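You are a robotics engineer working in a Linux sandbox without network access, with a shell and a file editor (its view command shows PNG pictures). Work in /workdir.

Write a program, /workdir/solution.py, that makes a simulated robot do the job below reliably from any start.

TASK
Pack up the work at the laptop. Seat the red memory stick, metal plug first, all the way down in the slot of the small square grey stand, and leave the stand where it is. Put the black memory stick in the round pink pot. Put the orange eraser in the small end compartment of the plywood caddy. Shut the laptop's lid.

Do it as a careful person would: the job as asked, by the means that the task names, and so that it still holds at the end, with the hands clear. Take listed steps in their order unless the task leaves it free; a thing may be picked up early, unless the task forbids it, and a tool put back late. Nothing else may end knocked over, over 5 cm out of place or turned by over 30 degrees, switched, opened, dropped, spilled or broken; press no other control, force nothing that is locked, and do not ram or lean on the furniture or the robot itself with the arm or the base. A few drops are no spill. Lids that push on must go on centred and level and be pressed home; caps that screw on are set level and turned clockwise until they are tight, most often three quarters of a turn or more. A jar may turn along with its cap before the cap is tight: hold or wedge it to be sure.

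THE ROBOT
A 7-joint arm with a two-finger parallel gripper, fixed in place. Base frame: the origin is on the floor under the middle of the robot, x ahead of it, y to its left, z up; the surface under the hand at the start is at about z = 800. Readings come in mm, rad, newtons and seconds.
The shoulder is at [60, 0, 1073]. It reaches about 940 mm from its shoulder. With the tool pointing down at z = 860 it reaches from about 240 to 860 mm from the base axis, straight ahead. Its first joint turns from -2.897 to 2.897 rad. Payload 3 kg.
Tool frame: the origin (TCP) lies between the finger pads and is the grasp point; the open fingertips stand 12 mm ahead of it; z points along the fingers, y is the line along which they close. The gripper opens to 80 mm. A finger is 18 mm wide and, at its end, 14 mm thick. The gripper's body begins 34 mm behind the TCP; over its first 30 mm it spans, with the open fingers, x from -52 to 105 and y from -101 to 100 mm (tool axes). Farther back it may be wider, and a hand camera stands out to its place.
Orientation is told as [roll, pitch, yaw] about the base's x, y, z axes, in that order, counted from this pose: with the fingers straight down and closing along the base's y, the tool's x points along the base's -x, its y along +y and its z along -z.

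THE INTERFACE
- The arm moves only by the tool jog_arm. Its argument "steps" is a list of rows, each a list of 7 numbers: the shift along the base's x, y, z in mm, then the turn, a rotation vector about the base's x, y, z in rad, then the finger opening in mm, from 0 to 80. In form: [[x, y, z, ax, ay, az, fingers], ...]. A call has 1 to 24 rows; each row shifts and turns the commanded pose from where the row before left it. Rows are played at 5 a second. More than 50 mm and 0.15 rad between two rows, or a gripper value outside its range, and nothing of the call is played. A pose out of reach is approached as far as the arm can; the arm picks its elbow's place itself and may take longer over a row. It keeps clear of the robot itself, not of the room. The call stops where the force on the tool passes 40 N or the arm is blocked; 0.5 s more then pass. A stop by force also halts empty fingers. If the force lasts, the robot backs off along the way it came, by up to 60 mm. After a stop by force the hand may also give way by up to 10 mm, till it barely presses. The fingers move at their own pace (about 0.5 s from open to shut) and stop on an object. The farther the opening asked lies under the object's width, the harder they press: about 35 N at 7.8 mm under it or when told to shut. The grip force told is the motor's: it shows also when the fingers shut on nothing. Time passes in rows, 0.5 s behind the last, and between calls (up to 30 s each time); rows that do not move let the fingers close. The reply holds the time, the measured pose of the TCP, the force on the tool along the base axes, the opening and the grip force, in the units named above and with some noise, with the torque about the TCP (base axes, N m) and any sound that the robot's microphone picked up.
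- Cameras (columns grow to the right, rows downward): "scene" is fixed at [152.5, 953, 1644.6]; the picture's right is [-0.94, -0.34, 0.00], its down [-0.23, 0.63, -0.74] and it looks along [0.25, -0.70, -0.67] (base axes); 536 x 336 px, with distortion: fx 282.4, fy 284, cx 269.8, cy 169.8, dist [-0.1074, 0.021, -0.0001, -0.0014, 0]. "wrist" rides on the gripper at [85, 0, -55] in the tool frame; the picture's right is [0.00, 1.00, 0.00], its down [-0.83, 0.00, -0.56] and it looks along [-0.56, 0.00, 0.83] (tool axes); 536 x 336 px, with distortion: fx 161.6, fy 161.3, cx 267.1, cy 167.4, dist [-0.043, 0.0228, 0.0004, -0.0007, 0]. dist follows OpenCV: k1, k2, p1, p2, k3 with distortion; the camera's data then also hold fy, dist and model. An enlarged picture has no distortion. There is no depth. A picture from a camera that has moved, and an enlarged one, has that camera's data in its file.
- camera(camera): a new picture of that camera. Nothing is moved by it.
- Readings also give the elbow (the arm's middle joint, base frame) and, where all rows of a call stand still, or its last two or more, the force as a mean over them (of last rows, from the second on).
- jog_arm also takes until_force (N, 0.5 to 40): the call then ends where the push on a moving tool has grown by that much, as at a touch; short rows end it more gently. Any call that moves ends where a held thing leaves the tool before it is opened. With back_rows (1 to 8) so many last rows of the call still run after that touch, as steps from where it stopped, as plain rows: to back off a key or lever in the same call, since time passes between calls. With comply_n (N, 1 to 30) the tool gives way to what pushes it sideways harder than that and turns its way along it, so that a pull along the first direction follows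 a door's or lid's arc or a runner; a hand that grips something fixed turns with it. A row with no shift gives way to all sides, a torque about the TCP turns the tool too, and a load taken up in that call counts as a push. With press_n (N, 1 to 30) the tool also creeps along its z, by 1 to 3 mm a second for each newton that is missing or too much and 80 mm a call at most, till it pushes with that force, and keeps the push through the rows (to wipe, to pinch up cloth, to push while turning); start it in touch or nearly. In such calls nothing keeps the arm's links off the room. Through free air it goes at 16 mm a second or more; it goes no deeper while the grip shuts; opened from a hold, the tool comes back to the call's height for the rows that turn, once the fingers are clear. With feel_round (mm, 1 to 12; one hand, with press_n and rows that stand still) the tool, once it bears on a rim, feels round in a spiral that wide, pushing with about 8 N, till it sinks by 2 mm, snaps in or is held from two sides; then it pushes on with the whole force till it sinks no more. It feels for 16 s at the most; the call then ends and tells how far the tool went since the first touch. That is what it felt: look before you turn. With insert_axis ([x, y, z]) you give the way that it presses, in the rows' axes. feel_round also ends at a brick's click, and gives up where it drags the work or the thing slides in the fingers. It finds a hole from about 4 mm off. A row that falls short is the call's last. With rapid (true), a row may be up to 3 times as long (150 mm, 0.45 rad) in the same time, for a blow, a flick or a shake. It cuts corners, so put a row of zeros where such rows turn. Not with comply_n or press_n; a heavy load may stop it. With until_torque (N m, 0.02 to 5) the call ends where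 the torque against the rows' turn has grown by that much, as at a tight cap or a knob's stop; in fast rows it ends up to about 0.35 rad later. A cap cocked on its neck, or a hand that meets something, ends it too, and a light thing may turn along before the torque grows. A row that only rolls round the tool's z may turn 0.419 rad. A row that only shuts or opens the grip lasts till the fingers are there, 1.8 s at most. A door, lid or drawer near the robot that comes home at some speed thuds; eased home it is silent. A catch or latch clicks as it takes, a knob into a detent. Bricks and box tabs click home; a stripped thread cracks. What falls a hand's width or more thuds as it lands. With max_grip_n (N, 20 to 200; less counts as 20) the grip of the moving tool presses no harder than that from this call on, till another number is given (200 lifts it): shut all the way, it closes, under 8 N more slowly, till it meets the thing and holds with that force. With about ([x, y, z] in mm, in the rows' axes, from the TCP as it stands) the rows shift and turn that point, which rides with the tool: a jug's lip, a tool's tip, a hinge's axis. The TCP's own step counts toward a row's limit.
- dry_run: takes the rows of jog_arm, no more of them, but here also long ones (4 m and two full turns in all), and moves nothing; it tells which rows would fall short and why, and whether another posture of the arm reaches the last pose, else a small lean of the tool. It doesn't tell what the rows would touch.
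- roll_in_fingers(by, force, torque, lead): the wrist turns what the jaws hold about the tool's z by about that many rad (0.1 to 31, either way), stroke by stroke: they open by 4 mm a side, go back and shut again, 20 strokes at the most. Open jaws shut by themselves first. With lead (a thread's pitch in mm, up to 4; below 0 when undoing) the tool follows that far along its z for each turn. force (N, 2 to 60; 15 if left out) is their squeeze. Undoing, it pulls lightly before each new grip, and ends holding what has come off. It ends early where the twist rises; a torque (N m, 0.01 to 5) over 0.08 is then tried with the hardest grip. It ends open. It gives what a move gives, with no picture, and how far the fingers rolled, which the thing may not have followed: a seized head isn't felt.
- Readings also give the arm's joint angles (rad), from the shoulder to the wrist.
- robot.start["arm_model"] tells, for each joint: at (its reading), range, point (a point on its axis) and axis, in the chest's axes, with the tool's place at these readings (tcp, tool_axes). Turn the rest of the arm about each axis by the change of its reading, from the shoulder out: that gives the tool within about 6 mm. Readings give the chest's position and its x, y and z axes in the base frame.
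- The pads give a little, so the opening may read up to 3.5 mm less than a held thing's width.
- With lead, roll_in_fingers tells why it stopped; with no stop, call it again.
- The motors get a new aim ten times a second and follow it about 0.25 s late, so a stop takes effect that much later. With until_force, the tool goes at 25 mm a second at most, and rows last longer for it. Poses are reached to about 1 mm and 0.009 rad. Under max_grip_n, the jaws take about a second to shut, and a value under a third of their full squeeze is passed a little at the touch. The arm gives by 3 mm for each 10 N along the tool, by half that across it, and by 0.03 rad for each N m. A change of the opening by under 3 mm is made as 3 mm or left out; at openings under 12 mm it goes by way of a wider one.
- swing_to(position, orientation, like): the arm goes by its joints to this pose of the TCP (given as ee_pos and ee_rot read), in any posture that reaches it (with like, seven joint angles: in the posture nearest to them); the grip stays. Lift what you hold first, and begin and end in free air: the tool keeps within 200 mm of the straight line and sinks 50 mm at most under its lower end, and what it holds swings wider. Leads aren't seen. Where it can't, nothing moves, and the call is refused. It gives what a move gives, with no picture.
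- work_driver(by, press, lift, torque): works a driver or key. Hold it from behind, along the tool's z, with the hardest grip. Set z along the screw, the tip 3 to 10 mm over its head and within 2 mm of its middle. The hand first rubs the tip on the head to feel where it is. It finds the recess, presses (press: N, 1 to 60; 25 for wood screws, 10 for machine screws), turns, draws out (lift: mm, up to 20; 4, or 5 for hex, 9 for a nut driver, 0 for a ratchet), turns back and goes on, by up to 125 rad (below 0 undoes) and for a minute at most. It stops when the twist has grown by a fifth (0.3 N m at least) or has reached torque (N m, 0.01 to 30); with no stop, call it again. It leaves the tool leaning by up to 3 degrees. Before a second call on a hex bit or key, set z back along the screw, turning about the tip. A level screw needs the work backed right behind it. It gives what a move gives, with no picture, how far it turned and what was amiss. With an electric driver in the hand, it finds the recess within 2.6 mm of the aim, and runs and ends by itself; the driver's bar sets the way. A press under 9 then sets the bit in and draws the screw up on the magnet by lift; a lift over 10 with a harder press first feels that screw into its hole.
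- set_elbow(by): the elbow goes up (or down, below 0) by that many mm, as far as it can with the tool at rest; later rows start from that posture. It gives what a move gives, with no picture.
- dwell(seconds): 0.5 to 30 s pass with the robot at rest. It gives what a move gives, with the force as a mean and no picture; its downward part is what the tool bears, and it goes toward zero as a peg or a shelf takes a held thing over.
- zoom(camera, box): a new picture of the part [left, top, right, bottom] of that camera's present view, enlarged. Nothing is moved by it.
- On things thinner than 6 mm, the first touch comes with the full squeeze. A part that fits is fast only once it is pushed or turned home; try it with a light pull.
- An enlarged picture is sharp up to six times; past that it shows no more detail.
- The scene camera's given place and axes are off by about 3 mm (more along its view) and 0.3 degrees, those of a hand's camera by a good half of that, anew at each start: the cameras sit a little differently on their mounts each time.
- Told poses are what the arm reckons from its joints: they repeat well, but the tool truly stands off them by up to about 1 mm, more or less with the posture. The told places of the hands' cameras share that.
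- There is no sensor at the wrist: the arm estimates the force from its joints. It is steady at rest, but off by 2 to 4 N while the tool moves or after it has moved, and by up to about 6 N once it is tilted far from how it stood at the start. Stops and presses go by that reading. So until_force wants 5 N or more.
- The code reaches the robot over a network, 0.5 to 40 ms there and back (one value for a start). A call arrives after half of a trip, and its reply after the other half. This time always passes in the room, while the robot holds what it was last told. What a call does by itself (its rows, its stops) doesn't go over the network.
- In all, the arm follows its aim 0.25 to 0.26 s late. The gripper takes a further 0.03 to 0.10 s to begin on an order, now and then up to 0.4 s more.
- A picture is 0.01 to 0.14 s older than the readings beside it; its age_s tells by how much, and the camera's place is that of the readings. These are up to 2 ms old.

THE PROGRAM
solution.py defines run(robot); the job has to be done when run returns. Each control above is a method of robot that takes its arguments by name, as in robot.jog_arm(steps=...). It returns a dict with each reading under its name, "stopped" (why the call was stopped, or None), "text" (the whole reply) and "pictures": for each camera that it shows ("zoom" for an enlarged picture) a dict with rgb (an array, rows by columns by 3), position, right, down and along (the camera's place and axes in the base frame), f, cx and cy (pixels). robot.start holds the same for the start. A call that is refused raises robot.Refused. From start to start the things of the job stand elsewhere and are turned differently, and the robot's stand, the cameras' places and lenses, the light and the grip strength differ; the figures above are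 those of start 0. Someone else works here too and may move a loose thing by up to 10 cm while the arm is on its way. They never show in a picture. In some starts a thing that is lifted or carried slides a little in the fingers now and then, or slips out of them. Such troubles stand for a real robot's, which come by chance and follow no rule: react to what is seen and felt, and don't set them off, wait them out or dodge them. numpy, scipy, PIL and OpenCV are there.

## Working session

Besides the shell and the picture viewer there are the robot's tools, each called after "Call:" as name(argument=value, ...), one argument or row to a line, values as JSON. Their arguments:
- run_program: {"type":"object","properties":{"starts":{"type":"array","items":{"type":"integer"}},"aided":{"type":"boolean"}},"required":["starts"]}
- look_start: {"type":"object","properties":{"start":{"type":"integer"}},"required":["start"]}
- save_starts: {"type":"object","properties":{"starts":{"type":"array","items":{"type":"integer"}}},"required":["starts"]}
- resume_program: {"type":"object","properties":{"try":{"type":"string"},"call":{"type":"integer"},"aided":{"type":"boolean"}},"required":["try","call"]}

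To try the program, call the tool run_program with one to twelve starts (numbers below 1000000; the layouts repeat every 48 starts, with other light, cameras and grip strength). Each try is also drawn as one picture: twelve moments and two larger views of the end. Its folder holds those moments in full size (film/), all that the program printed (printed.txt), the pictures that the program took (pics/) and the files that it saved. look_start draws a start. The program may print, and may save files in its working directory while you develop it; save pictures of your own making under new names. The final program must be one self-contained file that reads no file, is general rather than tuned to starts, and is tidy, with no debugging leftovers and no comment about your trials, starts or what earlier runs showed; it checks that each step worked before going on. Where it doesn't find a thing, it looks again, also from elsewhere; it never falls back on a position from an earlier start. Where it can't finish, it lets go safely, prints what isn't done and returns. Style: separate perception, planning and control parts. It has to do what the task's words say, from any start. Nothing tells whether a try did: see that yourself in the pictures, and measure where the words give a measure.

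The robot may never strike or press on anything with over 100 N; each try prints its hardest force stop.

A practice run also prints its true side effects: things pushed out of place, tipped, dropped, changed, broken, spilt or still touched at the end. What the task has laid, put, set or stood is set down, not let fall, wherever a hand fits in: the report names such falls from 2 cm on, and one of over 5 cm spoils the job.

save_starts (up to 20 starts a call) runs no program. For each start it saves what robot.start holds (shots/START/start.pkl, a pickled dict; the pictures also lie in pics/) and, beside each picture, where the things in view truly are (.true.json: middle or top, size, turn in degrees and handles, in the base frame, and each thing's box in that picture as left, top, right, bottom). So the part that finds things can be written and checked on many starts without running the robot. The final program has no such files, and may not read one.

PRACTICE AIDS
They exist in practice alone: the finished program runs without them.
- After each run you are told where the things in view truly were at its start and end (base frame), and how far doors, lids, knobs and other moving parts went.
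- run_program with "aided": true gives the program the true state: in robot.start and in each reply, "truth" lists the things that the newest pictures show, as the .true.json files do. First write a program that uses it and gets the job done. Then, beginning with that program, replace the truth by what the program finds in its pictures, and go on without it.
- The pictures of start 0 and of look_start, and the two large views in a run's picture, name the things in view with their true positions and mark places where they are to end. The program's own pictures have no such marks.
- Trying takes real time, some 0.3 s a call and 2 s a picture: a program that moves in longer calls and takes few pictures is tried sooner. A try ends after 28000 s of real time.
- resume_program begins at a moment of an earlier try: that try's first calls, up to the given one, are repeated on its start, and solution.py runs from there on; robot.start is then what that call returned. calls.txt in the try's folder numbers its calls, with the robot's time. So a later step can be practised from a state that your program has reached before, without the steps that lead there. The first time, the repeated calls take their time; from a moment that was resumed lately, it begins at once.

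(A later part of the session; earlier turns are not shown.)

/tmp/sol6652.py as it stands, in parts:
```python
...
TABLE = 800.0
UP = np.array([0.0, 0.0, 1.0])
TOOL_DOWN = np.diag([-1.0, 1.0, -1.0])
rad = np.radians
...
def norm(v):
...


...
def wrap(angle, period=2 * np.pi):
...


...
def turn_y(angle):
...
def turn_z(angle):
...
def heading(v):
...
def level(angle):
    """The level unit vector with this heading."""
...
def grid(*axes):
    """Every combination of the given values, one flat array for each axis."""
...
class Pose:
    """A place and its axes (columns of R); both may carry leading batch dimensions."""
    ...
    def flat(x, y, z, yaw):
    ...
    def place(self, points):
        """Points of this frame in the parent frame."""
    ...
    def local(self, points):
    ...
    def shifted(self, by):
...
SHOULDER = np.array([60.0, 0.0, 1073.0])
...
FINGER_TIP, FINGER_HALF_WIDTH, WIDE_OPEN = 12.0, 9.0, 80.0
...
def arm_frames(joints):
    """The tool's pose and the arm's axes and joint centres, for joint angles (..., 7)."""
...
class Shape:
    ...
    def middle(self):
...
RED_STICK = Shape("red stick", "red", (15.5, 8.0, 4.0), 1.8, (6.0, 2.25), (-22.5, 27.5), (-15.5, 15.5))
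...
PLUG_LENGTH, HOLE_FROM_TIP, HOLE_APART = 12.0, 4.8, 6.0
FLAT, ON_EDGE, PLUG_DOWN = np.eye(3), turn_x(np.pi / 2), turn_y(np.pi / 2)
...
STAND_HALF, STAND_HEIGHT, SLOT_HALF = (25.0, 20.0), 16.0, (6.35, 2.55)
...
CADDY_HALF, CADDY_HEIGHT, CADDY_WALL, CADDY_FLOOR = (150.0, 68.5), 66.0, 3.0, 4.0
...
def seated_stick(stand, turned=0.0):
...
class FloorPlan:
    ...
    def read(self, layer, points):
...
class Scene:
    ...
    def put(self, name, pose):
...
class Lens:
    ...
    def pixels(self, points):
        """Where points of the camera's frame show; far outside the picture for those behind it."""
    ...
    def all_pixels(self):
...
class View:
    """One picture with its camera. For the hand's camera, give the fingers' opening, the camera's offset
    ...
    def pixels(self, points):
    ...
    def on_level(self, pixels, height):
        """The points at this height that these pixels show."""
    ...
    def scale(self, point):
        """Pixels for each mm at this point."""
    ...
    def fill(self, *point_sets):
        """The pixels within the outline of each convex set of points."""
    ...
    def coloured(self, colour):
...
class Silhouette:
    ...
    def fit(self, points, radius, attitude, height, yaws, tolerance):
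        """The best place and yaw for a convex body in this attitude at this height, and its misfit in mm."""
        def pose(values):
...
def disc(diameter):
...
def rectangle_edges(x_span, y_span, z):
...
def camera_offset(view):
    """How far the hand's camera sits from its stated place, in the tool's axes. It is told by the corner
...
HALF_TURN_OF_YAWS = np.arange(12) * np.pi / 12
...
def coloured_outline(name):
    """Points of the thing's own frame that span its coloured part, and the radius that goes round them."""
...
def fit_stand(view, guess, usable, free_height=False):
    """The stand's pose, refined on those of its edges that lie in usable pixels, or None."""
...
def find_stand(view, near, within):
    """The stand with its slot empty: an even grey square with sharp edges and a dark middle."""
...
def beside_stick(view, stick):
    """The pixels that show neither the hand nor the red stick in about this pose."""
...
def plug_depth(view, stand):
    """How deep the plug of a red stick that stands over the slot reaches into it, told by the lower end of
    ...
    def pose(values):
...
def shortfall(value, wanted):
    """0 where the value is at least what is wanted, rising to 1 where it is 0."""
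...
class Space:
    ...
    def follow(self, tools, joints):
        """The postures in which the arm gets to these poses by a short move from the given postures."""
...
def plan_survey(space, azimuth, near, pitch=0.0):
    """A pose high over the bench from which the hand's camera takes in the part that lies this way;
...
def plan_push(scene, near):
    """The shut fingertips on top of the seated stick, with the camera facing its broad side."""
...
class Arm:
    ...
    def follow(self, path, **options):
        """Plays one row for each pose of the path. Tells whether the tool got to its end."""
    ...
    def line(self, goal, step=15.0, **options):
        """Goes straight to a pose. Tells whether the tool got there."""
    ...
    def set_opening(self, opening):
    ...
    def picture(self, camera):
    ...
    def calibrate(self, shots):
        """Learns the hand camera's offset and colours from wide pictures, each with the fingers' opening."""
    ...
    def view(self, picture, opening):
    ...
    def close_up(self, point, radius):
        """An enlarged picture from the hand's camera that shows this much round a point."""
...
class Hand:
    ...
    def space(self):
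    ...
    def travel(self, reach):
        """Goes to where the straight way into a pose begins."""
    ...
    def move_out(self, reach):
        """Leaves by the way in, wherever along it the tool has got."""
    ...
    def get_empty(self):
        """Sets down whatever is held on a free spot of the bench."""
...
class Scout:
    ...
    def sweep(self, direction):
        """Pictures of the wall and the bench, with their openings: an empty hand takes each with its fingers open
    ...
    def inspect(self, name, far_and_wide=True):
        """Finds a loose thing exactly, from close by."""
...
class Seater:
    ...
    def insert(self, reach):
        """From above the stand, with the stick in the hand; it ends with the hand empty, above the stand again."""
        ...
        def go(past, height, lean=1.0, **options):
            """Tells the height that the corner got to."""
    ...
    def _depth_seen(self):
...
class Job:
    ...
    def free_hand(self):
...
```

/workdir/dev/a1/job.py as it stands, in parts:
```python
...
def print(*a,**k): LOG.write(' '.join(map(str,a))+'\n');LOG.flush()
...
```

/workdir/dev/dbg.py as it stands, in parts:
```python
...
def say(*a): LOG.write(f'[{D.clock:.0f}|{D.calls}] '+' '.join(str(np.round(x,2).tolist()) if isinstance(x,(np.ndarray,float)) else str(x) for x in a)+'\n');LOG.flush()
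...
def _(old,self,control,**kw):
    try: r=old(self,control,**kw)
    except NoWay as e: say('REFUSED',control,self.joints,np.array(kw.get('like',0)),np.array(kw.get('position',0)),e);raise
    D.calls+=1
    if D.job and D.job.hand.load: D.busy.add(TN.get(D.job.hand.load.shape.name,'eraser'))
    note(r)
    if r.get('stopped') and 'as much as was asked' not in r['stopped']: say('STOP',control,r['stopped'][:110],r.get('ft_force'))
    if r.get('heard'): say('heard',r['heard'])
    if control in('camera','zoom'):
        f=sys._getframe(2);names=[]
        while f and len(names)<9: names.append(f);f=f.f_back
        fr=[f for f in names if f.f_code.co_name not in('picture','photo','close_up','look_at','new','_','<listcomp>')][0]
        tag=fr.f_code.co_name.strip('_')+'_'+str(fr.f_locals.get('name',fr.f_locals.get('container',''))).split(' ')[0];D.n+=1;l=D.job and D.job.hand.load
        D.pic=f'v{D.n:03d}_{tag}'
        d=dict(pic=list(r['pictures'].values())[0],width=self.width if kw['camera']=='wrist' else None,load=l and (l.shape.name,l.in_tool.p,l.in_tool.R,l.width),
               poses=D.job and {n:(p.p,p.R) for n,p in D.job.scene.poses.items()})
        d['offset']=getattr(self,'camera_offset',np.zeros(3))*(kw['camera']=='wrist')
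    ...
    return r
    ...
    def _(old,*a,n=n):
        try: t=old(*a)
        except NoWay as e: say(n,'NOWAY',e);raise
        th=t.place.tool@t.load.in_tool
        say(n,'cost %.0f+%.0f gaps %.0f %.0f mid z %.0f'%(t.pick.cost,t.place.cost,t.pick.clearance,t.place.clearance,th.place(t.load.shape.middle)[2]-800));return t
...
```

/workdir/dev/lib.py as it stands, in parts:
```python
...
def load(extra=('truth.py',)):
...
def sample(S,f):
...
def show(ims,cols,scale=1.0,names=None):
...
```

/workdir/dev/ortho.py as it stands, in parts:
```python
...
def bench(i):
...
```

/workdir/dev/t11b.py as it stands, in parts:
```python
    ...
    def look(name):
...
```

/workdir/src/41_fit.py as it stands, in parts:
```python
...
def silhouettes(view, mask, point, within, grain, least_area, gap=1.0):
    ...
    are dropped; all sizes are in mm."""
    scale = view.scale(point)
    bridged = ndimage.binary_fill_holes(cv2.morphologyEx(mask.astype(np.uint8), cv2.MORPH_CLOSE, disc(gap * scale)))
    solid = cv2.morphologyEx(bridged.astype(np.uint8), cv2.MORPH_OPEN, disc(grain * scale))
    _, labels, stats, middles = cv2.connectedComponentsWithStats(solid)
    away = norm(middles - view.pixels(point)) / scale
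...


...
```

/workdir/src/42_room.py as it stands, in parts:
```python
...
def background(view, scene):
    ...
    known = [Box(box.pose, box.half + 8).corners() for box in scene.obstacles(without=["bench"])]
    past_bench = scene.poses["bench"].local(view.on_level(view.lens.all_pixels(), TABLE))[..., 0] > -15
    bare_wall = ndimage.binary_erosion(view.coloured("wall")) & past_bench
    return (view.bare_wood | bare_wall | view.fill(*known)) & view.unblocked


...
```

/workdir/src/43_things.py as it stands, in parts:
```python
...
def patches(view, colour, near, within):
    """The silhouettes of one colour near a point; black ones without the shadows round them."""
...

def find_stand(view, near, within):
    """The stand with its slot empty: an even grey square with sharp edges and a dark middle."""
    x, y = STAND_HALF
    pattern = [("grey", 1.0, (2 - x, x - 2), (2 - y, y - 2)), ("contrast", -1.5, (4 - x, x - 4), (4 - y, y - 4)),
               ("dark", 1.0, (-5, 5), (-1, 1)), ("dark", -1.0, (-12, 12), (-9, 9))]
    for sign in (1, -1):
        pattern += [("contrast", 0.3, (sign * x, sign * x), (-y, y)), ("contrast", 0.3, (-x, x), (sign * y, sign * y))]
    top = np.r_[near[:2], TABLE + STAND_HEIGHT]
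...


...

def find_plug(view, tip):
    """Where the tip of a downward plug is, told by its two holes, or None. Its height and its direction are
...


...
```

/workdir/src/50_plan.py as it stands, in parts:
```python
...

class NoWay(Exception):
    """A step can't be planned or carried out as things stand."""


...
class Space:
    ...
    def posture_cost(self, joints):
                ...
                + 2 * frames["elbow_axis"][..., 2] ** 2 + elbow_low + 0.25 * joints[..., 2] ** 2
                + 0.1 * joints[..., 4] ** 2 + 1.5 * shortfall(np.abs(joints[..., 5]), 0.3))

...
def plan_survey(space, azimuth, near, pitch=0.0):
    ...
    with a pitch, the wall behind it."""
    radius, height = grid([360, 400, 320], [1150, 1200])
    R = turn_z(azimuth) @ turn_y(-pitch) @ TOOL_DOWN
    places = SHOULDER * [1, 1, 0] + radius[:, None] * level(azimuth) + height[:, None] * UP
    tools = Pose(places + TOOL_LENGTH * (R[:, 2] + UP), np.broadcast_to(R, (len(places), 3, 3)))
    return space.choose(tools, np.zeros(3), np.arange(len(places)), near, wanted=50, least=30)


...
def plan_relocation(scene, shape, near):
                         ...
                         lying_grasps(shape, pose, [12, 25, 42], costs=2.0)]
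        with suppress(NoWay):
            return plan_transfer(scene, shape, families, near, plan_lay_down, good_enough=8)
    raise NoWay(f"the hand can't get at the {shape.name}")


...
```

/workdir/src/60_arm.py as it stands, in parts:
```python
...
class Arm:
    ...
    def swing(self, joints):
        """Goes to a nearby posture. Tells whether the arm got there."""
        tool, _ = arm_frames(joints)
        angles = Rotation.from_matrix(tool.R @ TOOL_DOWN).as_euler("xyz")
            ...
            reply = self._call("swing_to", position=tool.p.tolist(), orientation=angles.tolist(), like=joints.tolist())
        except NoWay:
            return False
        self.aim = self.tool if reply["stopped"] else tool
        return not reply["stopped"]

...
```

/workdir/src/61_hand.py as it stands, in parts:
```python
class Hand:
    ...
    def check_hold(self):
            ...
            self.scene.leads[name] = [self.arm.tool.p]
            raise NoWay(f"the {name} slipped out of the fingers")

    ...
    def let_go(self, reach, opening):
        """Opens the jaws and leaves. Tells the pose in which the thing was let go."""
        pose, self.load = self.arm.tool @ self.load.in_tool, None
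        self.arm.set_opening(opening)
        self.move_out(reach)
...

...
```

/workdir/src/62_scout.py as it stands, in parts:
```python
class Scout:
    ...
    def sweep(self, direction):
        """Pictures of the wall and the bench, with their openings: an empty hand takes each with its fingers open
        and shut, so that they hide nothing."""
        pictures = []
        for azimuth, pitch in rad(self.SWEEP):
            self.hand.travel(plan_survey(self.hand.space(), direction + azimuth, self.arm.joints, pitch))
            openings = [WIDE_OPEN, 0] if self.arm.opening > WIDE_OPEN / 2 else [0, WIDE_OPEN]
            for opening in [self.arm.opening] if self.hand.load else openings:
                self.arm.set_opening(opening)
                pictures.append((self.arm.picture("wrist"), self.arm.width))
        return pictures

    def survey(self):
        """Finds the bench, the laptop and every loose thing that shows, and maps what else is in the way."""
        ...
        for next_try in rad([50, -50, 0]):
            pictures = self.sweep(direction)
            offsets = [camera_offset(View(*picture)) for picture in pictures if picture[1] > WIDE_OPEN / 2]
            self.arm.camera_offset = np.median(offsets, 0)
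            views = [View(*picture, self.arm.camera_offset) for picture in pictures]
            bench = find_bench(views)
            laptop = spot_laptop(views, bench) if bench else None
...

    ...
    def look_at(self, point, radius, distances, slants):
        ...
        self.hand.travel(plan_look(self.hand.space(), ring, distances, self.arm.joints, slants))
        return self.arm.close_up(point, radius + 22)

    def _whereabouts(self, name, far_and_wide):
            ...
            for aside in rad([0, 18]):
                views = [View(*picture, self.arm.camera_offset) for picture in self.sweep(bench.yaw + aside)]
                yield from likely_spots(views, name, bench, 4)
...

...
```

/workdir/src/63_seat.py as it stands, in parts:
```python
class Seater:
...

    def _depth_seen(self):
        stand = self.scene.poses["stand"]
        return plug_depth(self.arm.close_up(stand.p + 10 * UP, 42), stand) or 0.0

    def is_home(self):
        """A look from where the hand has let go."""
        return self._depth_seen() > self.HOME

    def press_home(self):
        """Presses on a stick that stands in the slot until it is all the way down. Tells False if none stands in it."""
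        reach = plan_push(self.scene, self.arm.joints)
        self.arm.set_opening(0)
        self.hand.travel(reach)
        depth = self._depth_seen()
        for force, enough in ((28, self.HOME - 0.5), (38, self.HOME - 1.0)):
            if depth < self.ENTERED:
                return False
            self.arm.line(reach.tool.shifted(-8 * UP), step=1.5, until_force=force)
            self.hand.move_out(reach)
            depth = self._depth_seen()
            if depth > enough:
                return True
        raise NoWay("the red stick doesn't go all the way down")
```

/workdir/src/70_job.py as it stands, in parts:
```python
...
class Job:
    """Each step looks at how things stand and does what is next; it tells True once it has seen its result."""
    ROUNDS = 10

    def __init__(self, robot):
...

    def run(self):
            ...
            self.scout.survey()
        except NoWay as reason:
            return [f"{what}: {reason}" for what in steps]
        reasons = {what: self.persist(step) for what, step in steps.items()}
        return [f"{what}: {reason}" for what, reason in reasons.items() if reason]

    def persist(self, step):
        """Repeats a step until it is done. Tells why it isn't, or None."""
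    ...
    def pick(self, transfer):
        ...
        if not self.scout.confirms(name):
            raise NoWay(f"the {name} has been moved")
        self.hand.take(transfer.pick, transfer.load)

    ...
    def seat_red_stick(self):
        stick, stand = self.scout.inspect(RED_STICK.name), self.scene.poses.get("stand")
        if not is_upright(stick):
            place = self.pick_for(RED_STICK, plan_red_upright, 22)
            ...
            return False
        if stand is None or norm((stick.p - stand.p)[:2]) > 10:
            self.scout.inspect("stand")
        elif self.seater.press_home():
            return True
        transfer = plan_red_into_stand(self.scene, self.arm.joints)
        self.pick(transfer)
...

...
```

```bash
cd /workdir && export OMP_NUM_THREADS=1 OPENBLAS_NUM_THREADS=1; cat > dev/q12.py <<'E'
import sys;sys.path.insert(0,'/workdir/dev')
from lib import *
import numpy as np,cv2
S=load()
ims=[];names=[]
for n in ('17/v038','19/v045','22/v091','22/v093'):
    V=sample(S,glob.glob(f'/workdir/runs/023_start{n}*')[0]);t=V.sc.poses['caddy'];k=1.5
    im=cv2.resize(V.rgb,None,fx=k,fy=k,interpolation=cv2.INTER_CUBIC);im=(255*(im/255.)**0.7).astype(np.uint8)
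    E=np.vstack([S.rectangle_edges((-150,150),(-68.5,68.5),z) for z in (0,66)])
    for e in E:
        for p in (V.pixels(t.place(np.linspace(*e,14)))+.5)*k-.5: cv2.circle(im,tuple(p.round().astype(int).tolist()),1,(0,255,255),-1)
    m=cv2.resize(V.coloured('plywood').astype(np.uint8),None,fx=k,fy=k,interpolation=cv2.INTER_NEAREST)
    if '22' in n: cv2.drawContours(im,cv2.findContours(m,cv2.RETR_EXTERNAL,cv2.CHAIN_APPROX_NONE)[0],-1,(255,0,0),1)
    ims.append(im);names.append(n)
show(ims,2,1,names)
E
python3 dev/q12.py
```

```text
(no output)
```

View /workdir/view/a.png

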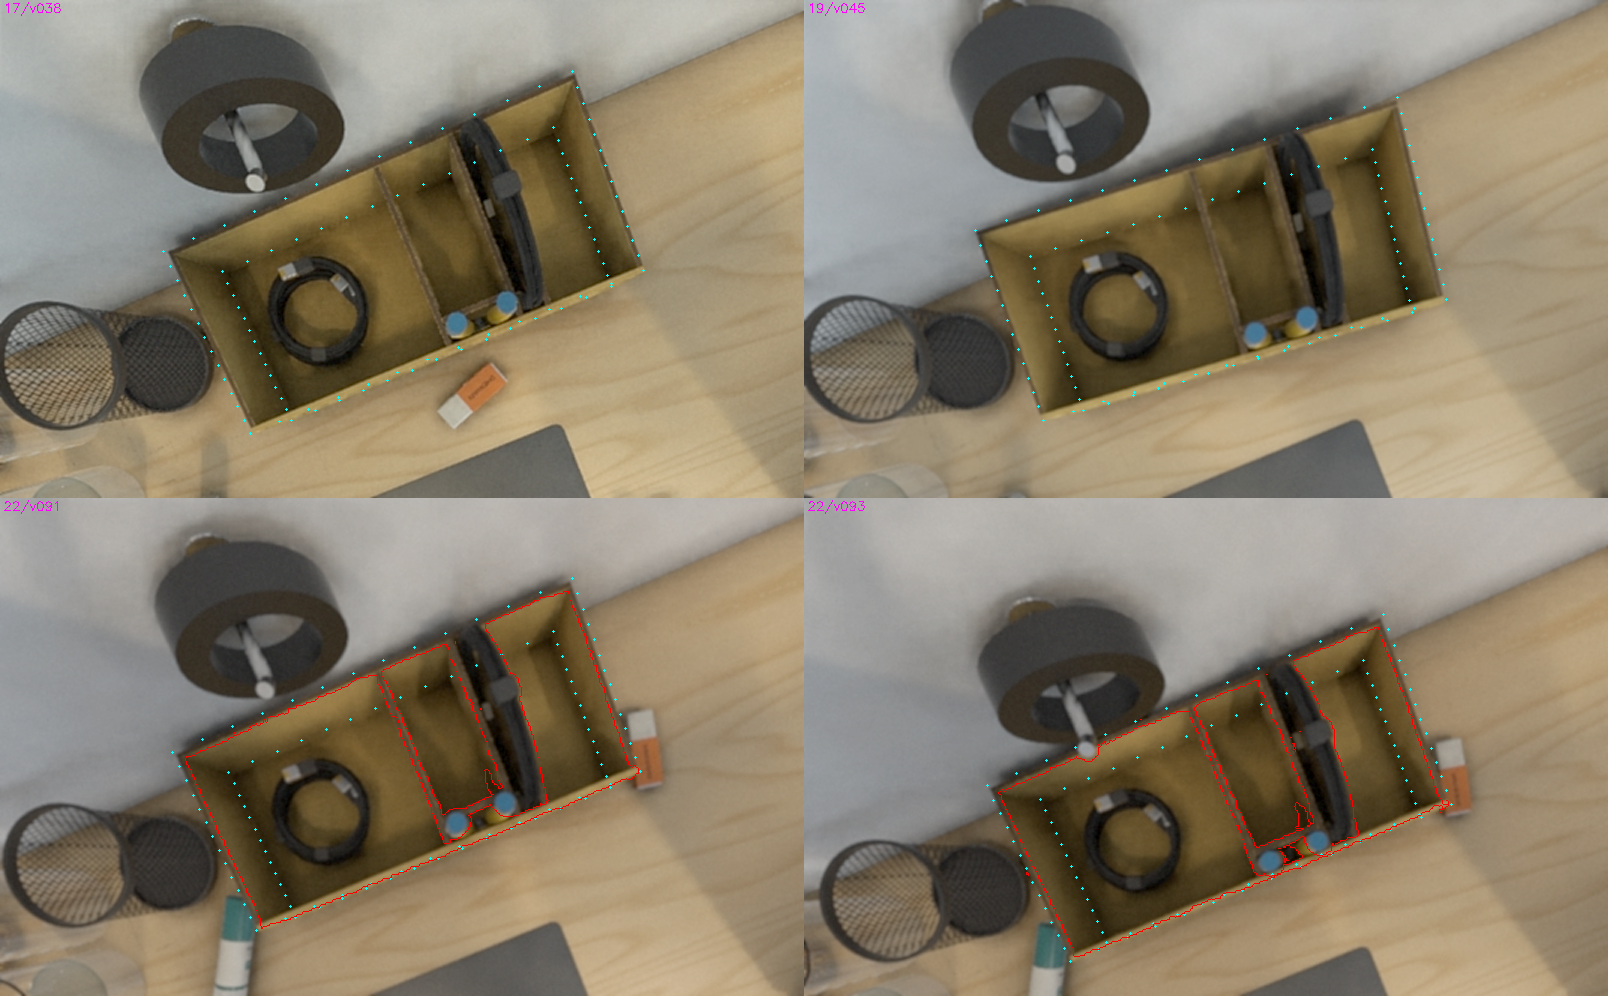

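```bash
cd /workdir && export OMP_NUM_THREADS=1 OPENBLAS_NUM_THREADS=1; cat > dev/ed.py <<'E'
def sub(f,a,b,n=1):
    f='/workdir/src/'+[x for x in __import__('os').listdir('/workdir/src') if x.startswith(str(f))][0] if isinstance(f,int) else f
    s=open(f).read();assert s.count(a)>=1,(f,a);assert n!=1 or s.count(a)==1,(f,a,s.count(a));open(f,'w').write(s.replace(a,b))
E
python3 - <<'E'
import sys;sys.path.insert(0,'dev')
from ed import sub
sub(43,'''        return np.stack(grid([-1, 1], [-1, 1], [0, 1]), -1) * (*CADDY_HALF, CADDY_HEIGHT), 0.0
''','''        corners = np.stack(grid([-1, 1], [-1, 1], [1]), -1)
        within_dark_rim = (*np.subtract(CADDY_HALF, CADDY_WALL), CADDY_HEIGHT)
        return np.vstack([corners * (*CADDY_HALF, 0), corners * within_dark_rim]), 0.0
''')
sub(43,'"plywood": (9, 9000, 30)}','"plywood": (9, 9000, 44)}')
sub(43,'''    points, radius = coloured_outline(name)
    points, slack = pose.place(points), {"pot": 2.2, "caddy": 7.0}.get(name, 3.0)
''','''    if name == "caddy":
        return caddy_shift(view, pose) < 9
    points, radius = coloured_outline(name)
    points, slack = pose.place(points), 2.2 if name == "pot" else 3.0
''')
sub(43,'''def area_through(''','''def caddy_shift(view, caddy):
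    """How far the caddy has to be shifted to cover most plywood and least bench and wall; it may be partly out of view."""
    coarse = np.s_[::4, ::4]
    evidence = (view.coloured("plywood") - 0.7 * (view.coloured("wood") | view.coloured("wall")))[coarse]
    rays = view.lens.rays(view.lens.all_pixels()[coarse]) @ view.camera.R.T @ caddy.R
    bounds = np.array([(*np.negative(CADDY_HALF), 0), (*CADDY_HALF, CADDY_HEIGHT)]) - caddy.local(view.camera.p)

    def score(shift):
        enters, leaves = np.sort((bounds + shift)[:, None, None] / rays, 0)
        return evidence[np.maximum(enters.max(-1), 0) < leaves.min(-1)].sum() - 1.5 * norm(shift)

    steps = [0, -4, 4, -10, 10, -20, 20, -40, 40, -70, 70, -100, 100]
    return norm(max(np.stack(grid(steps, steps, [0]), -1), key=score))


def area_through(''')
E
python3 dev/q11.py | tail -1; python3 dev/q11.py | grep None; cat > dev/q13.py <<'E'
import sys;sys.path.insert(0,'/workdir/dev')
from lib import *
import numpy as np,time
S=load();rng=np.random.default_rng(0)
for f in sorted(glob.glob('/workdir/runs/02[0-3]_*/v*confirms_caddy*')):
    V=sample(S,f)
    if not hasattr(V,'sc'): continue
    t=V.sc.poses['caddy'];b=S.Pose(*V.d['poses']['caddy']);t0=time.time()
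    print(V.name,t.local(b.p)[:2].round(),round(S.caddy_shift(V,b)),round(time.time()-t0,2),[round(S.caddy_shift(V,S.Pose(t.place(d),t.R))) for d in ([15,0,0],[-15,0,0],[0,15,0],[0,-15,0],[60,0,0],[-60,0,0],[0,-80,0])])
E
python3 dev/q13.py
```

```text
[1.5 1.6 0.5] [1.3 1.8 0.3] [ 0.  -1.9 -0.1] [-0.1 -1.3 -0. ]
2/v013_inspect_caddy None
16/v032_inspect_caddy None
21/v036_inspect_caddy None
1/v035_confirms_caddy [ 0. -1.] 0 0.36 [10, 20, 10, 11, 40, 70, 70]
10/v045_confirms_caddy [3. 0.] 4 0.47 [10, 20, 10, 10, 40, 70, 70]
14/v037_confirms_caddy [ 3. -3.] 4 0.41 [10, 20, 10, 11, 40, 70, 70]
2/v045_confirms_caddy [-1. -1.] 0 0.41 [20, 10, 10, 20, 70, 70, 70]
6/v032_confirms_caddy [-1. -2.] 4 0.39 [11, 10, 10, 20, 70, 70, 70]
8/v035_confirms_caddy [-1. -3.] 4 0.43 [10, 20, 10, 10, 40, 70, 70]
16/v038_confirms_caddy [-0. -2.] 0 0.44 [10, 20, 20, 11, 40, 70, 70]
17/v044_confirms_caddy [ 1. -3.] 0 0.42 [10, 20, 20, 10, 40, 70, 70]
18/v050_confirms_caddy [-1. -1.] 6 0.41 [10, 20, 10, 11, 40, 70, 70]
19/v055_confirms_caddy [-1. -3.] 0 0.43 [20, 10, 20, 10, 70, 70, 70]
20/v095_confirms_caddy [-1.  0.] 0 0.51 [6, 11, 20, 10, 0, 11, 70]
20/v097_confirms_caddy [1. 3.] 6 0.51 [6, 10, 20, 11, 6, 40, 70]
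21/v035_confirms_caddy [-2. -2.] 6 0.53 [20, 10, 11, 20, 0, 40, 70]
21/v037_confirms_caddy [-1. -2.] 6 0.5 [20, 10, 11, 20, 0, 40, 70]
22/v101_confirms_caddy [-1. -3.] 0 0.55 [10, 20, 20, 10, 40, 70, 70]
23/v042_confirms_caddy [-0. -4.] 0 0.42 [6, 11, 20, 11, 6, 70, 70]
23/v047_confirms_caddy [-1. -4.] 0 0.55 [6, 11, 20, 11, 4, 70, 70]
23/v049_confirms_caddy [ 1. -2.] 0 0.51 [6, 11, 20, 11, 4, 40, 70]
24/v040_confirms_caddy [ 2. -1.] 6 0.53 [11, 11, 20, 11, 6, 40, 70]
24/v042_confirms_caddy [ 4. -0.] 4 0.44 [10, 20, 10, 10, 40, 70, 70]
6/v048_confirms_caddy [-1. -2.] 0 0.47 [20, 11, 20, 11, 70, 70, 70]
```

```bash
cd /workdir && export OMP_NUM_THREADS=1 OPENBLAS_NUM_THREADS=1; sed -i 's/- 1.5 \* norm(shift)/- 0.2 * norm(shift)/; s/steps = \[0, -4, 4, -10, 10, -20, 20, -40, 40, -70, 70, -100, 100\]/steps = [0, -5, 5, -12, 12, -25, 25, -50, 50, -80, 80]/' src/43_things.py; python3 dev/q13.py;  cat > dev/q12.py <<'E'
import sys;sys.path.insert(0,'/workdir/dev')
from lib import *
import numpy as np,cv2
S=load()
ims=[];names=[]
for n in ('022_start2/v013','023_start16/v032','023_start21/v036'):
    V=sample(S,glob.glob(f'/workdir/runs/{n}*')[0]);t=V.sc.poses['caddy'];k=1
    im=V.rgb.copy();m=V.coloured('plywood').astype(np.uint8)
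    cv2.drawContours(im,cv2.findContours(m,cv2.RETR_EXTERNAL,cv2.CHAIN_APPROX_NONE)[0],-1,(255,0,0),1)
    for p in S.patches(V,'plywood',t.p+50*S.UP,128):
        pose,mis=p.fit(*S.coloured_outline('caddy'),S.FLAT,800,S.HALF_TURN_OF_YAWS,3.0);print(n,t.local(pose.p).round(1),mis,p.cut_off.mean())
    ims.append(im);names.append(n)
show(ims,3,1,names)
E
python3 dev/q12.py
```

```text
1/v035_confirms_caddy [ 0. -1.] 0 0.36 [12, 12, 12, 12, 50, 80, 80]
10/v045_confirms_caddy [3. 0.] 0 0.36 [12, 12, 12, 12, 50, 50, 80]
14/v037_confirms_caddy [ 3. -3.] 5 0.31 [12, 12, 12, 12, 50, 80, 80]
2/v045_confirms_caddy [-1. -1.] 0 0.39 [12, 12, 12, 12, 50, 50, 80]
6/v032_confirms_caddy [-1. -2.] 5 0.36 [13, 12, 12, 12, 50, 50, 80]
8/v035_confirms_caddy [-1. -3.] 5 0.32 [12, 12, 12, 12, 50, 50, 80]
16/v038_confirms_caddy [-0. -2.] 0 0.32 [12, 12, 12, 12, 50, 80, 80]
17/v044_confirms_caddy [ 1. -3.] 0 0.32 [12, 12, 12, 12, 50, 50, 80]
18/v050_confirms_caddy [-1. -1.] 5 0.32 [12, 12, 12, 12, 50, 80, 80]
19/v055_confirms_caddy [-1. -3.] 0 0.33 [12, 12, 12, 12, 50, 50, 80]
20/v095_confirms_caddy [-1.  0.] 0 0.35 [12, 12, 13, 12, 50, 50, 80]
20/v097_confirms_caddy [1. 3.] 7 0.32 [12, 12, 13, 13, 50, 50, 80]
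21/v035_confirms_caddy [-2. -2.] 7 0.3 [25, 12, 13, 13, 50, 50, 80]
21/v037_confirms_caddy [-1. -2.] 7 0.32 [25, 12, 13, 13, 50, 50, 80]
22/v101_confirms_caddy [-1. -3.] 0 0.3 [12, 12, 12, 12, 50, 50, 80]
23/v042_confirms_caddy [-0. -4.] 5 0.32 [13, 13, 25, 13, 50, 50, 80]
23/v047_confirms_caddy [-1. -4.] 0 0.3 [13, 13, 25, 13, 50, 50, 80]
23/v049_confirms_caddy [ 1. -2.] 5 0.33 [13, 13, 13, 13, 50, 50, 80]
24/v040_confirms_caddy [ 2. -1.] 7 0.32 [13, 13, 25, 5, 50, 50, 80]
24/v042_confirms_caddy [ 4. -0.] 0 0.31 [12, 12, 12, 12, 50, 50, 80]
6/v048_confirms_caddy [-1. -2.] 0 0.31 [12, 13, 12, 12, 50, 50, 80]
022_start2/v013 [-2.1  2.9  0. ] 2.7285376491153603 0.5277777777777778
023_start16/v032 [-1.3 -0.4  0. ] 2.348173872228155 0.5555555555555556
023_start21/v036 [ 0.9 -3.6  0. ] 1.9105912093564563 0.6111111111111112
```

View /workdir/view/a.png

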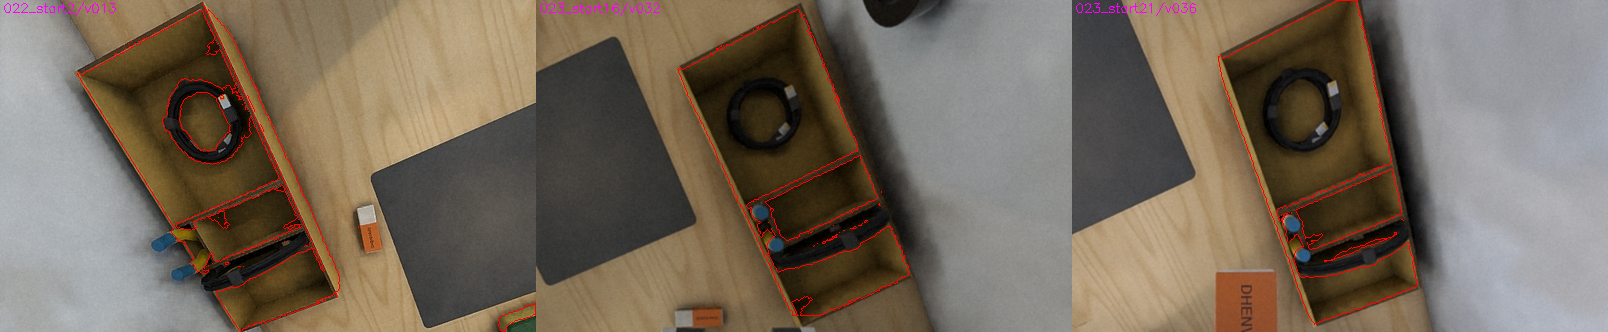

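```bash
cd /workdir && export OMP_NUM_THREADS=1 OPENBLAS_NUM_THREADS=1; python3 - <<'E'
import sys;sys.path.insert(0,'dev')
from ed import sub
sub(41,'''    scale = view.scale(point)
    bridged = ndimage.binary_fill_holes(cv2.morphologyEx(mask.astype(np.uint8), cv2.MORPH_CLOSE, disc(gap * scale)))
    solid = cv2.morphologyEx(bridged.astype(np.uint8), cv2.MORPH_OPEN, disc(grain * scale))
''','''    scale = min(view.scale(point), 12.0)
    rim = 1 + int(gap * scale)
    bridged = cv2.morphologyEx(np.pad(mask.astype(np.uint8), rim), cv2.MORPH_CLOSE, disc(gap * scale))[rim:-rim, rim:-rim]
    solid = cv2.morphologyEx(ndimage.binary_fill_holes(bridged).astype(np.uint8), cv2.MORPH_OPEN, disc(grain * scale))
''')
sub(42,'''    past_bench = scene.poses["bench"].local(view.on_level(view.lens.all_pixels(), TABLE))[..., 0] > -15
    bare_wall = ndimage.binary_erosion(view.coloured("wall")) & past_bench
    return (view.bare_wood | bare_wall | view.fill(*known)) & view.unblocked
''','''    past_bench = scene.poses["bench"].local(view.on_level(view.lens.all_pixels(), TABLE))[..., 0]
    bare_wall = ndimage.binary_erosion(view.coloured("wall")) & (past_bench > -15)
    return (view.bare_wood & (past_bench < 25) | bare_wall | view.fill(*known)) & view.unblocked
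''')
# the stand with the stick in it
sub(43,'''def find_stand(view, near, within):
    """The stand with its slot empty: an even grey square with sharp edges and a dark middle."""
''','''def find_stand(view, near, within):
    return find_plugged_stand(view, near, within) or find_empty_stand(view, near, within)


def find_empty_stand(view, near, within):
    """An even grey square with sharp edges and a dark middle."""
''')
sub(43,'''def find_plug(view, tip):''','''def find_plugged_stand(view, near, within):
    """The stand under the red stick, if that stands in its slot, however deep."""
    seated_height = seated_stick(Pose.flat(0, 0, TABLE + STAND_HEIGHT, 0)).p[2]
    for patch in patches(view, "red", np.r_[near[:2], seated_height], within):
        for proud in (0, 5, 10):
            stick, misfit = patch.fit(*coloured_outline(RED_STICK.name), PLUG_DOWN, seated_height + proud, HALF_TURN_OF_YAWS, 0.6)
            guess = Pose.flat(*stick.p[:2], TABLE + STAND_HEIGHT, heading(stick.R[:, 1]))
            stand = fit_stand(view, guess, beside_stick(view, stick)) if misfit < 1.5 else None
            if stand:
                return stand
    return None


def find_plug(view, tip):''')
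# exceptions
sub(50,'''class NoWay(Exception):
    """A step can't be planned or carried out as things stand."""
''','''class Setback(Exception):
    """Something has happened that calls for a fresh look."""


class NoWay(Setback):
    """A step can't be planned or carried out as things stand."""
''')
sub(50,'''    radius, height = grid([360, 400, 320], [1150, 1200])
    R = turn_z(azimuth) @ turn_y(-pitch) @ TOOL_DOWN
    places = SHOULDER * [1, 1, 0] + radius[:, None] * level(azimuth) + height[:, None] * UP
''','''    aside, radius, height = grid(rad([0, -15, 15, -30, 30]), [360, 400, 320], [1150, 1200])
    R = turn_z(azimuth) @ turn_y(-pitch) @ TOOL_DOWN
    places = SHOULDER * [1, 1, 0] + radius[:, None] * level(azimuth + aside) + height[:, None] * UP
''')
sub(50,'''np.arange(len(places)), near, wanted=50, least=30)''','''0.5 * np.arange(len(places)), near, wanted=50, least=30)''')
sub(50,'''                + 0.1 * joints[..., 4] ** 2 + 1.5 * shortfall(np.abs(joints[..., 5]), 0.3))''',
'''                + 0.1 * joints[..., 4] ** 2 + 1.5 * np.minimum(shortfall(joints[..., 5], 0.3), 1.5))''')
sub(60,'''        """Goes to a nearby posture. Tells whether the arm got there."""
''','''        """Goes to a nearby posture, by rows if a swing is refused. Tells whether the arm got there."""
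''')
sub(60,'''        except NoWay:
            return False
        self.aim = self.tool if reply''','''        except NoWay:
            way = np.linspace(self.joints, joints, 2 + int(np.abs(joints - self.joints).sum() / 0.045))
            return self.follow(arm_frames(way[1:])[0]) and np.abs(self.joints - joints).max() < 0.35
        self.aim = self.tool if reply''')
sub(61,'''raise NoWay(f"the {name} slipped out of the fingers")''','''raise Setback(f"the {name} slipped out of the fingers")''')
sub(61,'''        """Opens the jaws and leaves. Tells the pose in which the thing was let go."""
        pose, self.load = self.arm.tool @ self.load.in_tool, None
''','''        """Eases the jaws open and leaves. Tells the pose in which the thing was let go."""
        pose, self.load = self.arm.tool @ self.load.in_tool, None
        self.arm.set_opening(min(self.arm.width + 3, opening))
''')
sub(62,'''        """Pictures of the wall and the bench, with their openings: an empty hand takes each with its fingers open
        and shut, so that they hide nothing."""
        pictures = []
        for azimuth, pitch in rad(self.SWEEP):
            self.hand.travel(plan_survey(self.hand.space(), direction + azimuth, self.arm.joints, pitch))
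            openings = [WIDE_OPEN, 0] if self.arm.opening > WIDE_OPEN / 2 else [0, WIDE_OPEN]
            for opening in [self.arm.opening] if self.hand.load else openings:
                self.arm.set_opening(opening)
                pictures.append((self.arm.picture("wrist"), self.arm.width))
        return pictures
''','''        """Pictures of the wall and the bench, with their openings: an empty hand takes each with its fingers open
        and shut, so that they hide nothing."""
        shots = []
        for azimuth, pitch in rad(self.SWEEP):
            with suppress(NoWay):
                self.hand.travel(plan_survey(self.hand.space(), direction + azimuth, self.arm.joints, pitch))
            openings = [WIDE_OPEN, 0] if self.arm.opening > WIDE_OPEN / 2 else [0, WIDE_OPEN]
            for opening in [self.arm.opening] if self.hand.load else openings:
                self.arm.set_opening(opening)
                shots.append((self.arm.picture("wrist"), self.arm.width))
        return shots
''')
sub(62,'''            pictures = self.sweep(direction)
            offsets = [camera_offset(View(*picture)) for picture in pictures if picture[1] > WIDE_OPEN / 2]
            self.arm.camera_offset = np.median(offsets, 0)
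            views = [View(*picture, self.arm.camera_offset) for picture in pictures]
''','''            shots = self.sweep(direction)
            self.arm.calibrate(shots)
            views = [self.arm.view(*shot) for shot in shots]
''')
sub(62,'''[View(*picture, self.arm.camera_offset) for picture in self.sweep(bench.yaw + aside)]''','''[self.arm.view(*shot) for shot in self.sweep(bench.yaw + aside)]''')
sub(62,'''return self.arm.close_up(point, radius + 22)''','''return self.arm.close_up(point, 1.1 * radius + 18)''')
sub(63,'''        except NoWay:
            self.hand.move_out(reach)''','''        except Setback:
            self.hand.move_out(reach)''')
sub(63,'''    def _depth_seen(self):
        stand = self.scene.poses["stand"]
        return plug_depth(self.arm.close_up(stand.p + 10 * UP, 42), stand) or 0.0

    def is_home(self):
        """A look from where the hand has let go."""
        return self._depth_seen() > self.HOME

    def press_home(self):
        """Presses on a stick that stands in the slot until it is all the way down. Tells False if none stands in it."""
        reach = plan_push(self.scene, self.arm.joints)
        self.arm.set_opening(0)
        self.hand.travel(reach)
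        depth = self._depth_seen()
        for force, enough in ((28, self.HOME - 0.5), (38, self.HOME - 1.0)):
            if depth < self.ENTERED:
                return False
            self.arm.line(reach.tool.shifted(-8 * UP), step=1.5, until_force=force)
            self.hand.move_out(reach)
            depth = self._depth_seen()
            if depth > enough:
                return True
        raise NoWay("the red stick doesn't go all the way down")
''','''    def _depth_seen(self):
        """How deep the plug is in, or None if the picture doesn't tell."""
        near = self.scene.poses["stand"].p
        view = self.arm.close_up(near + 10 * UP, 46)
        stand = find_plugged_stand(view, near, 30)
        if stand is None:
            return None
        self.scene.put("stand", stand)
        self.scene.put(RED_STICK.name, seated_stick(stand))
        return plug_depth(view, stand)

    def is_home(self):
        """A look from where the hand has let go."""
        return (self._depth_seen() or 0) > self.HOME

    def press_home(self):
        """Presses on a stick that stands over the slot until it is all the way down. Tells False if it hasn't entered."""
        reach = plan_push(self.scene, self.arm.joints)
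        self.arm.set_opening(0)
        self.hand.travel(reach)
        planned_for, depth = self.scene.poses["stand"], self._depth_seen()
        if depth is not None and depth < self.ENTERED:
            return False
        reach = replace(reach, tool=reach.tool.shifted(self.scene.poses["stand"].p - planned_for.p))
        for force, enough in ((28, self.HOME - 0.5), (36, self.HOME - 1.0)):
            self.arm.line(reach.entry)
            if self.arm.line(reach.tool.shifted(-8 * UP), step=1.5, until_force=force):
                self.hand.move_out(reach)
                raise NoWay("the red stick is not under the fingers")
            depth_felt = PLUG_LENGTH - (self.arm.tool.p[2] - reach.tool.p[2])
            self.hand.move_out(reach)
            if (self._depth_seen() or depth_felt) > enough:
                return True
        raise NoWay("the red stick doesn't go all the way down")
''')
sub(70,'''    ROUNDS = 10
''','''    ROUNDS = 16
''')
sub(70,'''            except NoWay as reason:
                reasons.append(str(reason))
                self.free_hand()
                if reasons.count(reasons[-1]) >= (2 if isinstance(reason, NotFound) else 5):
                    break
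''','''            except (Setback, ValueError, IndexError) as reason:
                reasons.append(str(reason))
                self.free_hand()
                if reasons.count(reasons[-1]) >= {NotFound: 2, NoWay: 5}.get(type(reason), 8):
                    break
''')
sub(70,'''            with suppress(NoWay):
                return self.hand.get_empty()
        if self.hand.load:
            with suppress(NoWay):''','''            with suppress(Setback):
                return self.hand.get_empty()
        if self.hand.load:
            with suppress(Setback):''')
sub(70,'''raise NoWay(f"the {name} has been moved")''','''raise Setback(f"the {name} has been moved")''')
sub(70,'''        stick, stand = self.scout.inspect(RED_STICK.name), self.scene.poses.get("stand")
''','''        stick = self.scout.inspect(RED_STICK.name)
''')
sub(70,'''        if stand is None or norm((stick.p - stand.p)[:2]) > 10:
            self.scout.inspect("stand")
        elif self.seater.press_home():
            return True
''','''        stand = self.scout.inspect("stand")
        if norm((stick.p - stand.p)[:2]) < 6 and self.seater.press_home():
            return True
''')
sub('dev/dbg.py',"except NoWay as e: say(n,'NOWAY',e);raise\n        r and","except Exception as e: say(n,'NOWAY',e,'' if isinstance(e,Setback) else traceback.format_exc());raise\n        r and")
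sub('dev/dbg.py',"say('STOP',control,r['stopped'][:110],r.get('ft_force'))","say('STOP',control,r['stopped'][:110],r.get('ft_force'),q0,self.joints,np.array(kw.get('like',0)))\n    for l in r.get('text','').splitlines():\n        if 'leant' in l: say('LEANT',l,self.joints)")
sub('dev/dbg.py',"    try: r=old(self,control,**kw)","    q0=self.joints\n    try: r=old(self,control,**kw)")
E
python3 dev/q11.py | tail -1; python3 dev/q11.py | grep None; cat > dev/q14.py <<'E'
import sys;sys.path.insert(0,'/workdir/dev')
from lib import *
import numpy as np,time
np.set_printoptions(suppress=True,precision=1,linewidth=200)
S=load()
for f in sorted(glob.glob('/workdir/runs/02[0-3]_*/v*depth_seen*')+glob.glob('/workdir/runs/023_start2[02]/v0[23]*inspect_red*')):
    V=sample(S,f)
    if not hasattr(V,'sc'): continue
    t=V.sc.poses['stand'];b=S.Pose(*V.d['poses']['stand']);t0=time.time();s=S.find_plugged_stand(V,b.p,30)
    print(V.name,V.sc.poses['red stick'].p[2].round(),None if s is None else (t.local(s.p)[:2],np.degrees(S.wrap(s.yaw-t.yaw,np.pi)).round(1),S.plug_depth(V,s)),round(time.time()-t0,1))
E
python3 dev/q14.py
```

```text
[1.3 1.5 0.4] [1.2 1.9 0.3] [-0.  -1.8 -0. ] [-0.2 -1.5 -0. ]
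1/v026_depth_seen_ 832.0 (array([ 0.5, -1. ]), np.float64(0.2), np.float64(11.099999999999998)) 0.1
10/v028_depth_seen_ 832.0 (array([-0.1,  0.8]), np.float64(0.2), np.float64(10.899999999999997)) 0.1
14/v026_depth_seen_ 834.0 (array([0.3, 0.2]), np.float64(-0.6), np.float64(9.799999999999997)) 0.1
14/v027_depth_seen_ 834.0 (array([ 0.3, -0.4]), np.float64(-0.7), np.float64(10.199999999999996)) 0.1
14/v028_depth_seen_ 832.0 (array([0.3, 0. ]), np.float64(-0.4), np.float64(10.899999999999997)) 0.1
2/v030_depth_seen_ 832.0 (array([ 0.4, -0.3]), np.float64(-0.2), np.float64(11.499999999999998)) 0.1
8/v026_depth_seen_ 832.0 (array([ 0.6, -0.1]), np.float64(0.0), np.float64(11.399999999999999)) 0.1
16/v026_depth_seen_ 832.0 (array([ 0.7, -0.2]), np.float64(-0.5), np.float64(11.299999999999997)) 0.1
17/v026_depth_seen_ 832.0 (array([-0.4,  0.2]), np.float64(-0.5), np.float64(10.999999999999996)) 0.1
18/v032_depth_seen_ 832.0 (array([ 0. , -0.7]), np.float64(0.0), np.float64(11.699999999999998)) 0.1
19/v039_depth_seen_ 832.0 (array([ 0.3, -0.9]), np.float64(0.1), np.float64(10.999999999999996)) 0.1
20/v021_inspect_red 828.0 None 0.0
20/v026_depth_seen_ 832.0 (array([0.9, 0.6]), np.float64(-0.3), np.float64(11.099999999999998)) 0.1
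20/v027_depth_seen_ 832.0 (array([0.8, 0.4]), np.float64(-0.2), np.float64(10.999999999999996)) 0.1
20/v028_inspect_red 832.0 (array([0.7, 0.2]), np.float64(-0.2), np.float64(14.0)) 0.1
20/v029_depth_seen_ 832.0 (array([0.7, 0.6]), np.float64(-0.1), np.float64(11.099999999999998)) 0.1
21/v026_depth_seen_ 832.0 (array([-0.8,  0.6]), np.float64(-0.3), np.float64(11.499999999999998)) 0.1
22/v021_inspect_red 804.0 None 0.0
22/v023_inspect_red 828.0 None 0.0
22/v028_depth_seen_ 832.0 (array([-0.2,  0.3]), np.float64(0.4), np.float64(10.899999999999997)) 0.1
22/v029_depth_seen_ 832.0 (array([-0.3,  0.2]), np.float64(-0.0), np.float64(11.099999999999998)) 0.1
22/v030_inspect_red 832.0 (array([-0.4,  0.3]), np.float64(0.0), np.float64(14.0)) 0.1
22/v031_depth_seen_ 832.0 (array([-0.4, -0.2]), np.float64(0.7), np.float64(10.899999999999997)) 0.1
23/v030_depth_seen_ 832.0 (array([-0.6, -0.1]), np.float64(-0.2), np.float64(11.299999999999997)) 0.1
24/v026_depth_seen_ 832.0 (array([1.2, 0.1]), np.float64(0.1), np.float64(11.299999999999997)) 0.1
6/v037_depth_seen_ 838.0 (array([0.8, 0. ]), np.float64(0.3), np.float64(5.899999999999993)) 0.1
6/v038_depth_seen_ 838.0 (array([0.8, 0. ]), np.float64(0.3), np.float64(6.0999999999999925)) 0.1
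6/v039_depth_seen_ 832.0 (array([0.2, 0.2]), np.float64(0.2), np.float64(11.299999999999997)) 0.1
```

```bash
cd /workdir && for r in 022_start14 023_start6 023_start17 023_start16; do echo $r; grep -A9 "entered" runs/$r/log.txt | cut -c1-150; done; grep -c "heard snap" runs/02[23]*/log.txt | tr '\n' ' '; grep -h "heard" runs/02[23]*/log.txt | cut -d']' -f2 | sort | uniq -c
```

```text
022_start14
[114|85] entered 5.3 lag [0.82, -0.79]
[116|86] heard snap
[116|86] pushed 7.5 None
[116|86] let go red stick [2.28, -0.23, 4.5]
[120|89] v026_depth_seen_ 9.8
[122|92] v027_depth_seen_ 10.2
[131|96] v028_depth_seen_ 10.9
[131|96] seat_red_stick DONE
[134|99] v029_inspect_pot err [1.3, 1.0, 0.0] 0.0
[138|102] v030_inspect_black err [1.2, 0.9, 0.0] 0.7
023_start6
[213|147] entered 3.8 lag [-0.38, 0.81]
[220|150] pushed 7.0 None
[220|150] let go red stick [0.37, -1.49, 5.1]
[225|153] v037_depth_seen_ 5.9
[227|156] v038_depth_seen_ 6.1
[233|158] heard snap
[236|160] v039_depth_seen_ 11.3
[236|160] seat_red_stick DONE
[241|164] v040_inspect_pot err [-1.0, -0.6, 0.0] 0.0
[245|167] v041_inspect_black err [0.2, 0.2, 0.0] 0.2
023_start17
[118|82] entered 2.3 lag [-0.48, 0.01]
[123|84] STOP jog_arm stopped in row 11: the force on the tool passed its limit at 40 N (the readings are from after the stop); the  [0.4, 0.2, 0.7]
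[123|84] heard snap
[123|84] pushed 11.0 None
[123|84] let go red stick [0.46, 1.04, 1.6]
[127|87] v026_depth_seen_ 10.9
[127|87] seat_red_stick DONE
[132|90] v027_inspect_pot err [-0.2, -0.6, 0.0] 0.0
[134|92] v028_inspect_black err [0.5, -0.4, 0.0] -0.1
[134|92] plan_black_into_pot cost 0+5 gaps 46 14 mid z 41
023_start16
[113|81] entered 5.6 lag [0.87, -0.07]
[117|83] heard snap
[117|83] pushed 11.2 None
[117|83] let go red stick [2.46, 0.93, 4.5]
[122|86] v026_depth_seen_ 11.3
[122|86] seat_red_stick DONE
[125|88] v027_inspect_pot err [0.5, 0.3, 0.0] 0.0
[127|90] v028_inspect_black err [1.0, 0.6, 0.0] 0.5
[127|90] plan_black_into_pot cost 0+5 gaps 34 14 mid z 41
[142|101] let go black stick [0.29, 0.16, -0.05]
runs/022_start1/log.txt:1 runs/022_start10/log.txt:1 runs/022_start14/log.txt:1 runs/022_start2/log.txt:1 runs/022_start6/log.txt:0 runs/022_start8/log.txt:1 runs/023_start15/log.txt:0 runs/023_start16/log.txt:1 runs/023_start17/log.txt:1 runs/023_start18/log.txt:1 runs/023_start19/log.txt:1 runs/023_start20/log.txt:1 runs/023_start21/log.txt:1 runs/023_start22/log.txt:1 runs/023_start23/log.txt:1 runs/023_start24/log.txt:1 runs/023_start25/log.txt:0 runs/023_start6/log.txt:1      15  heard snap
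```

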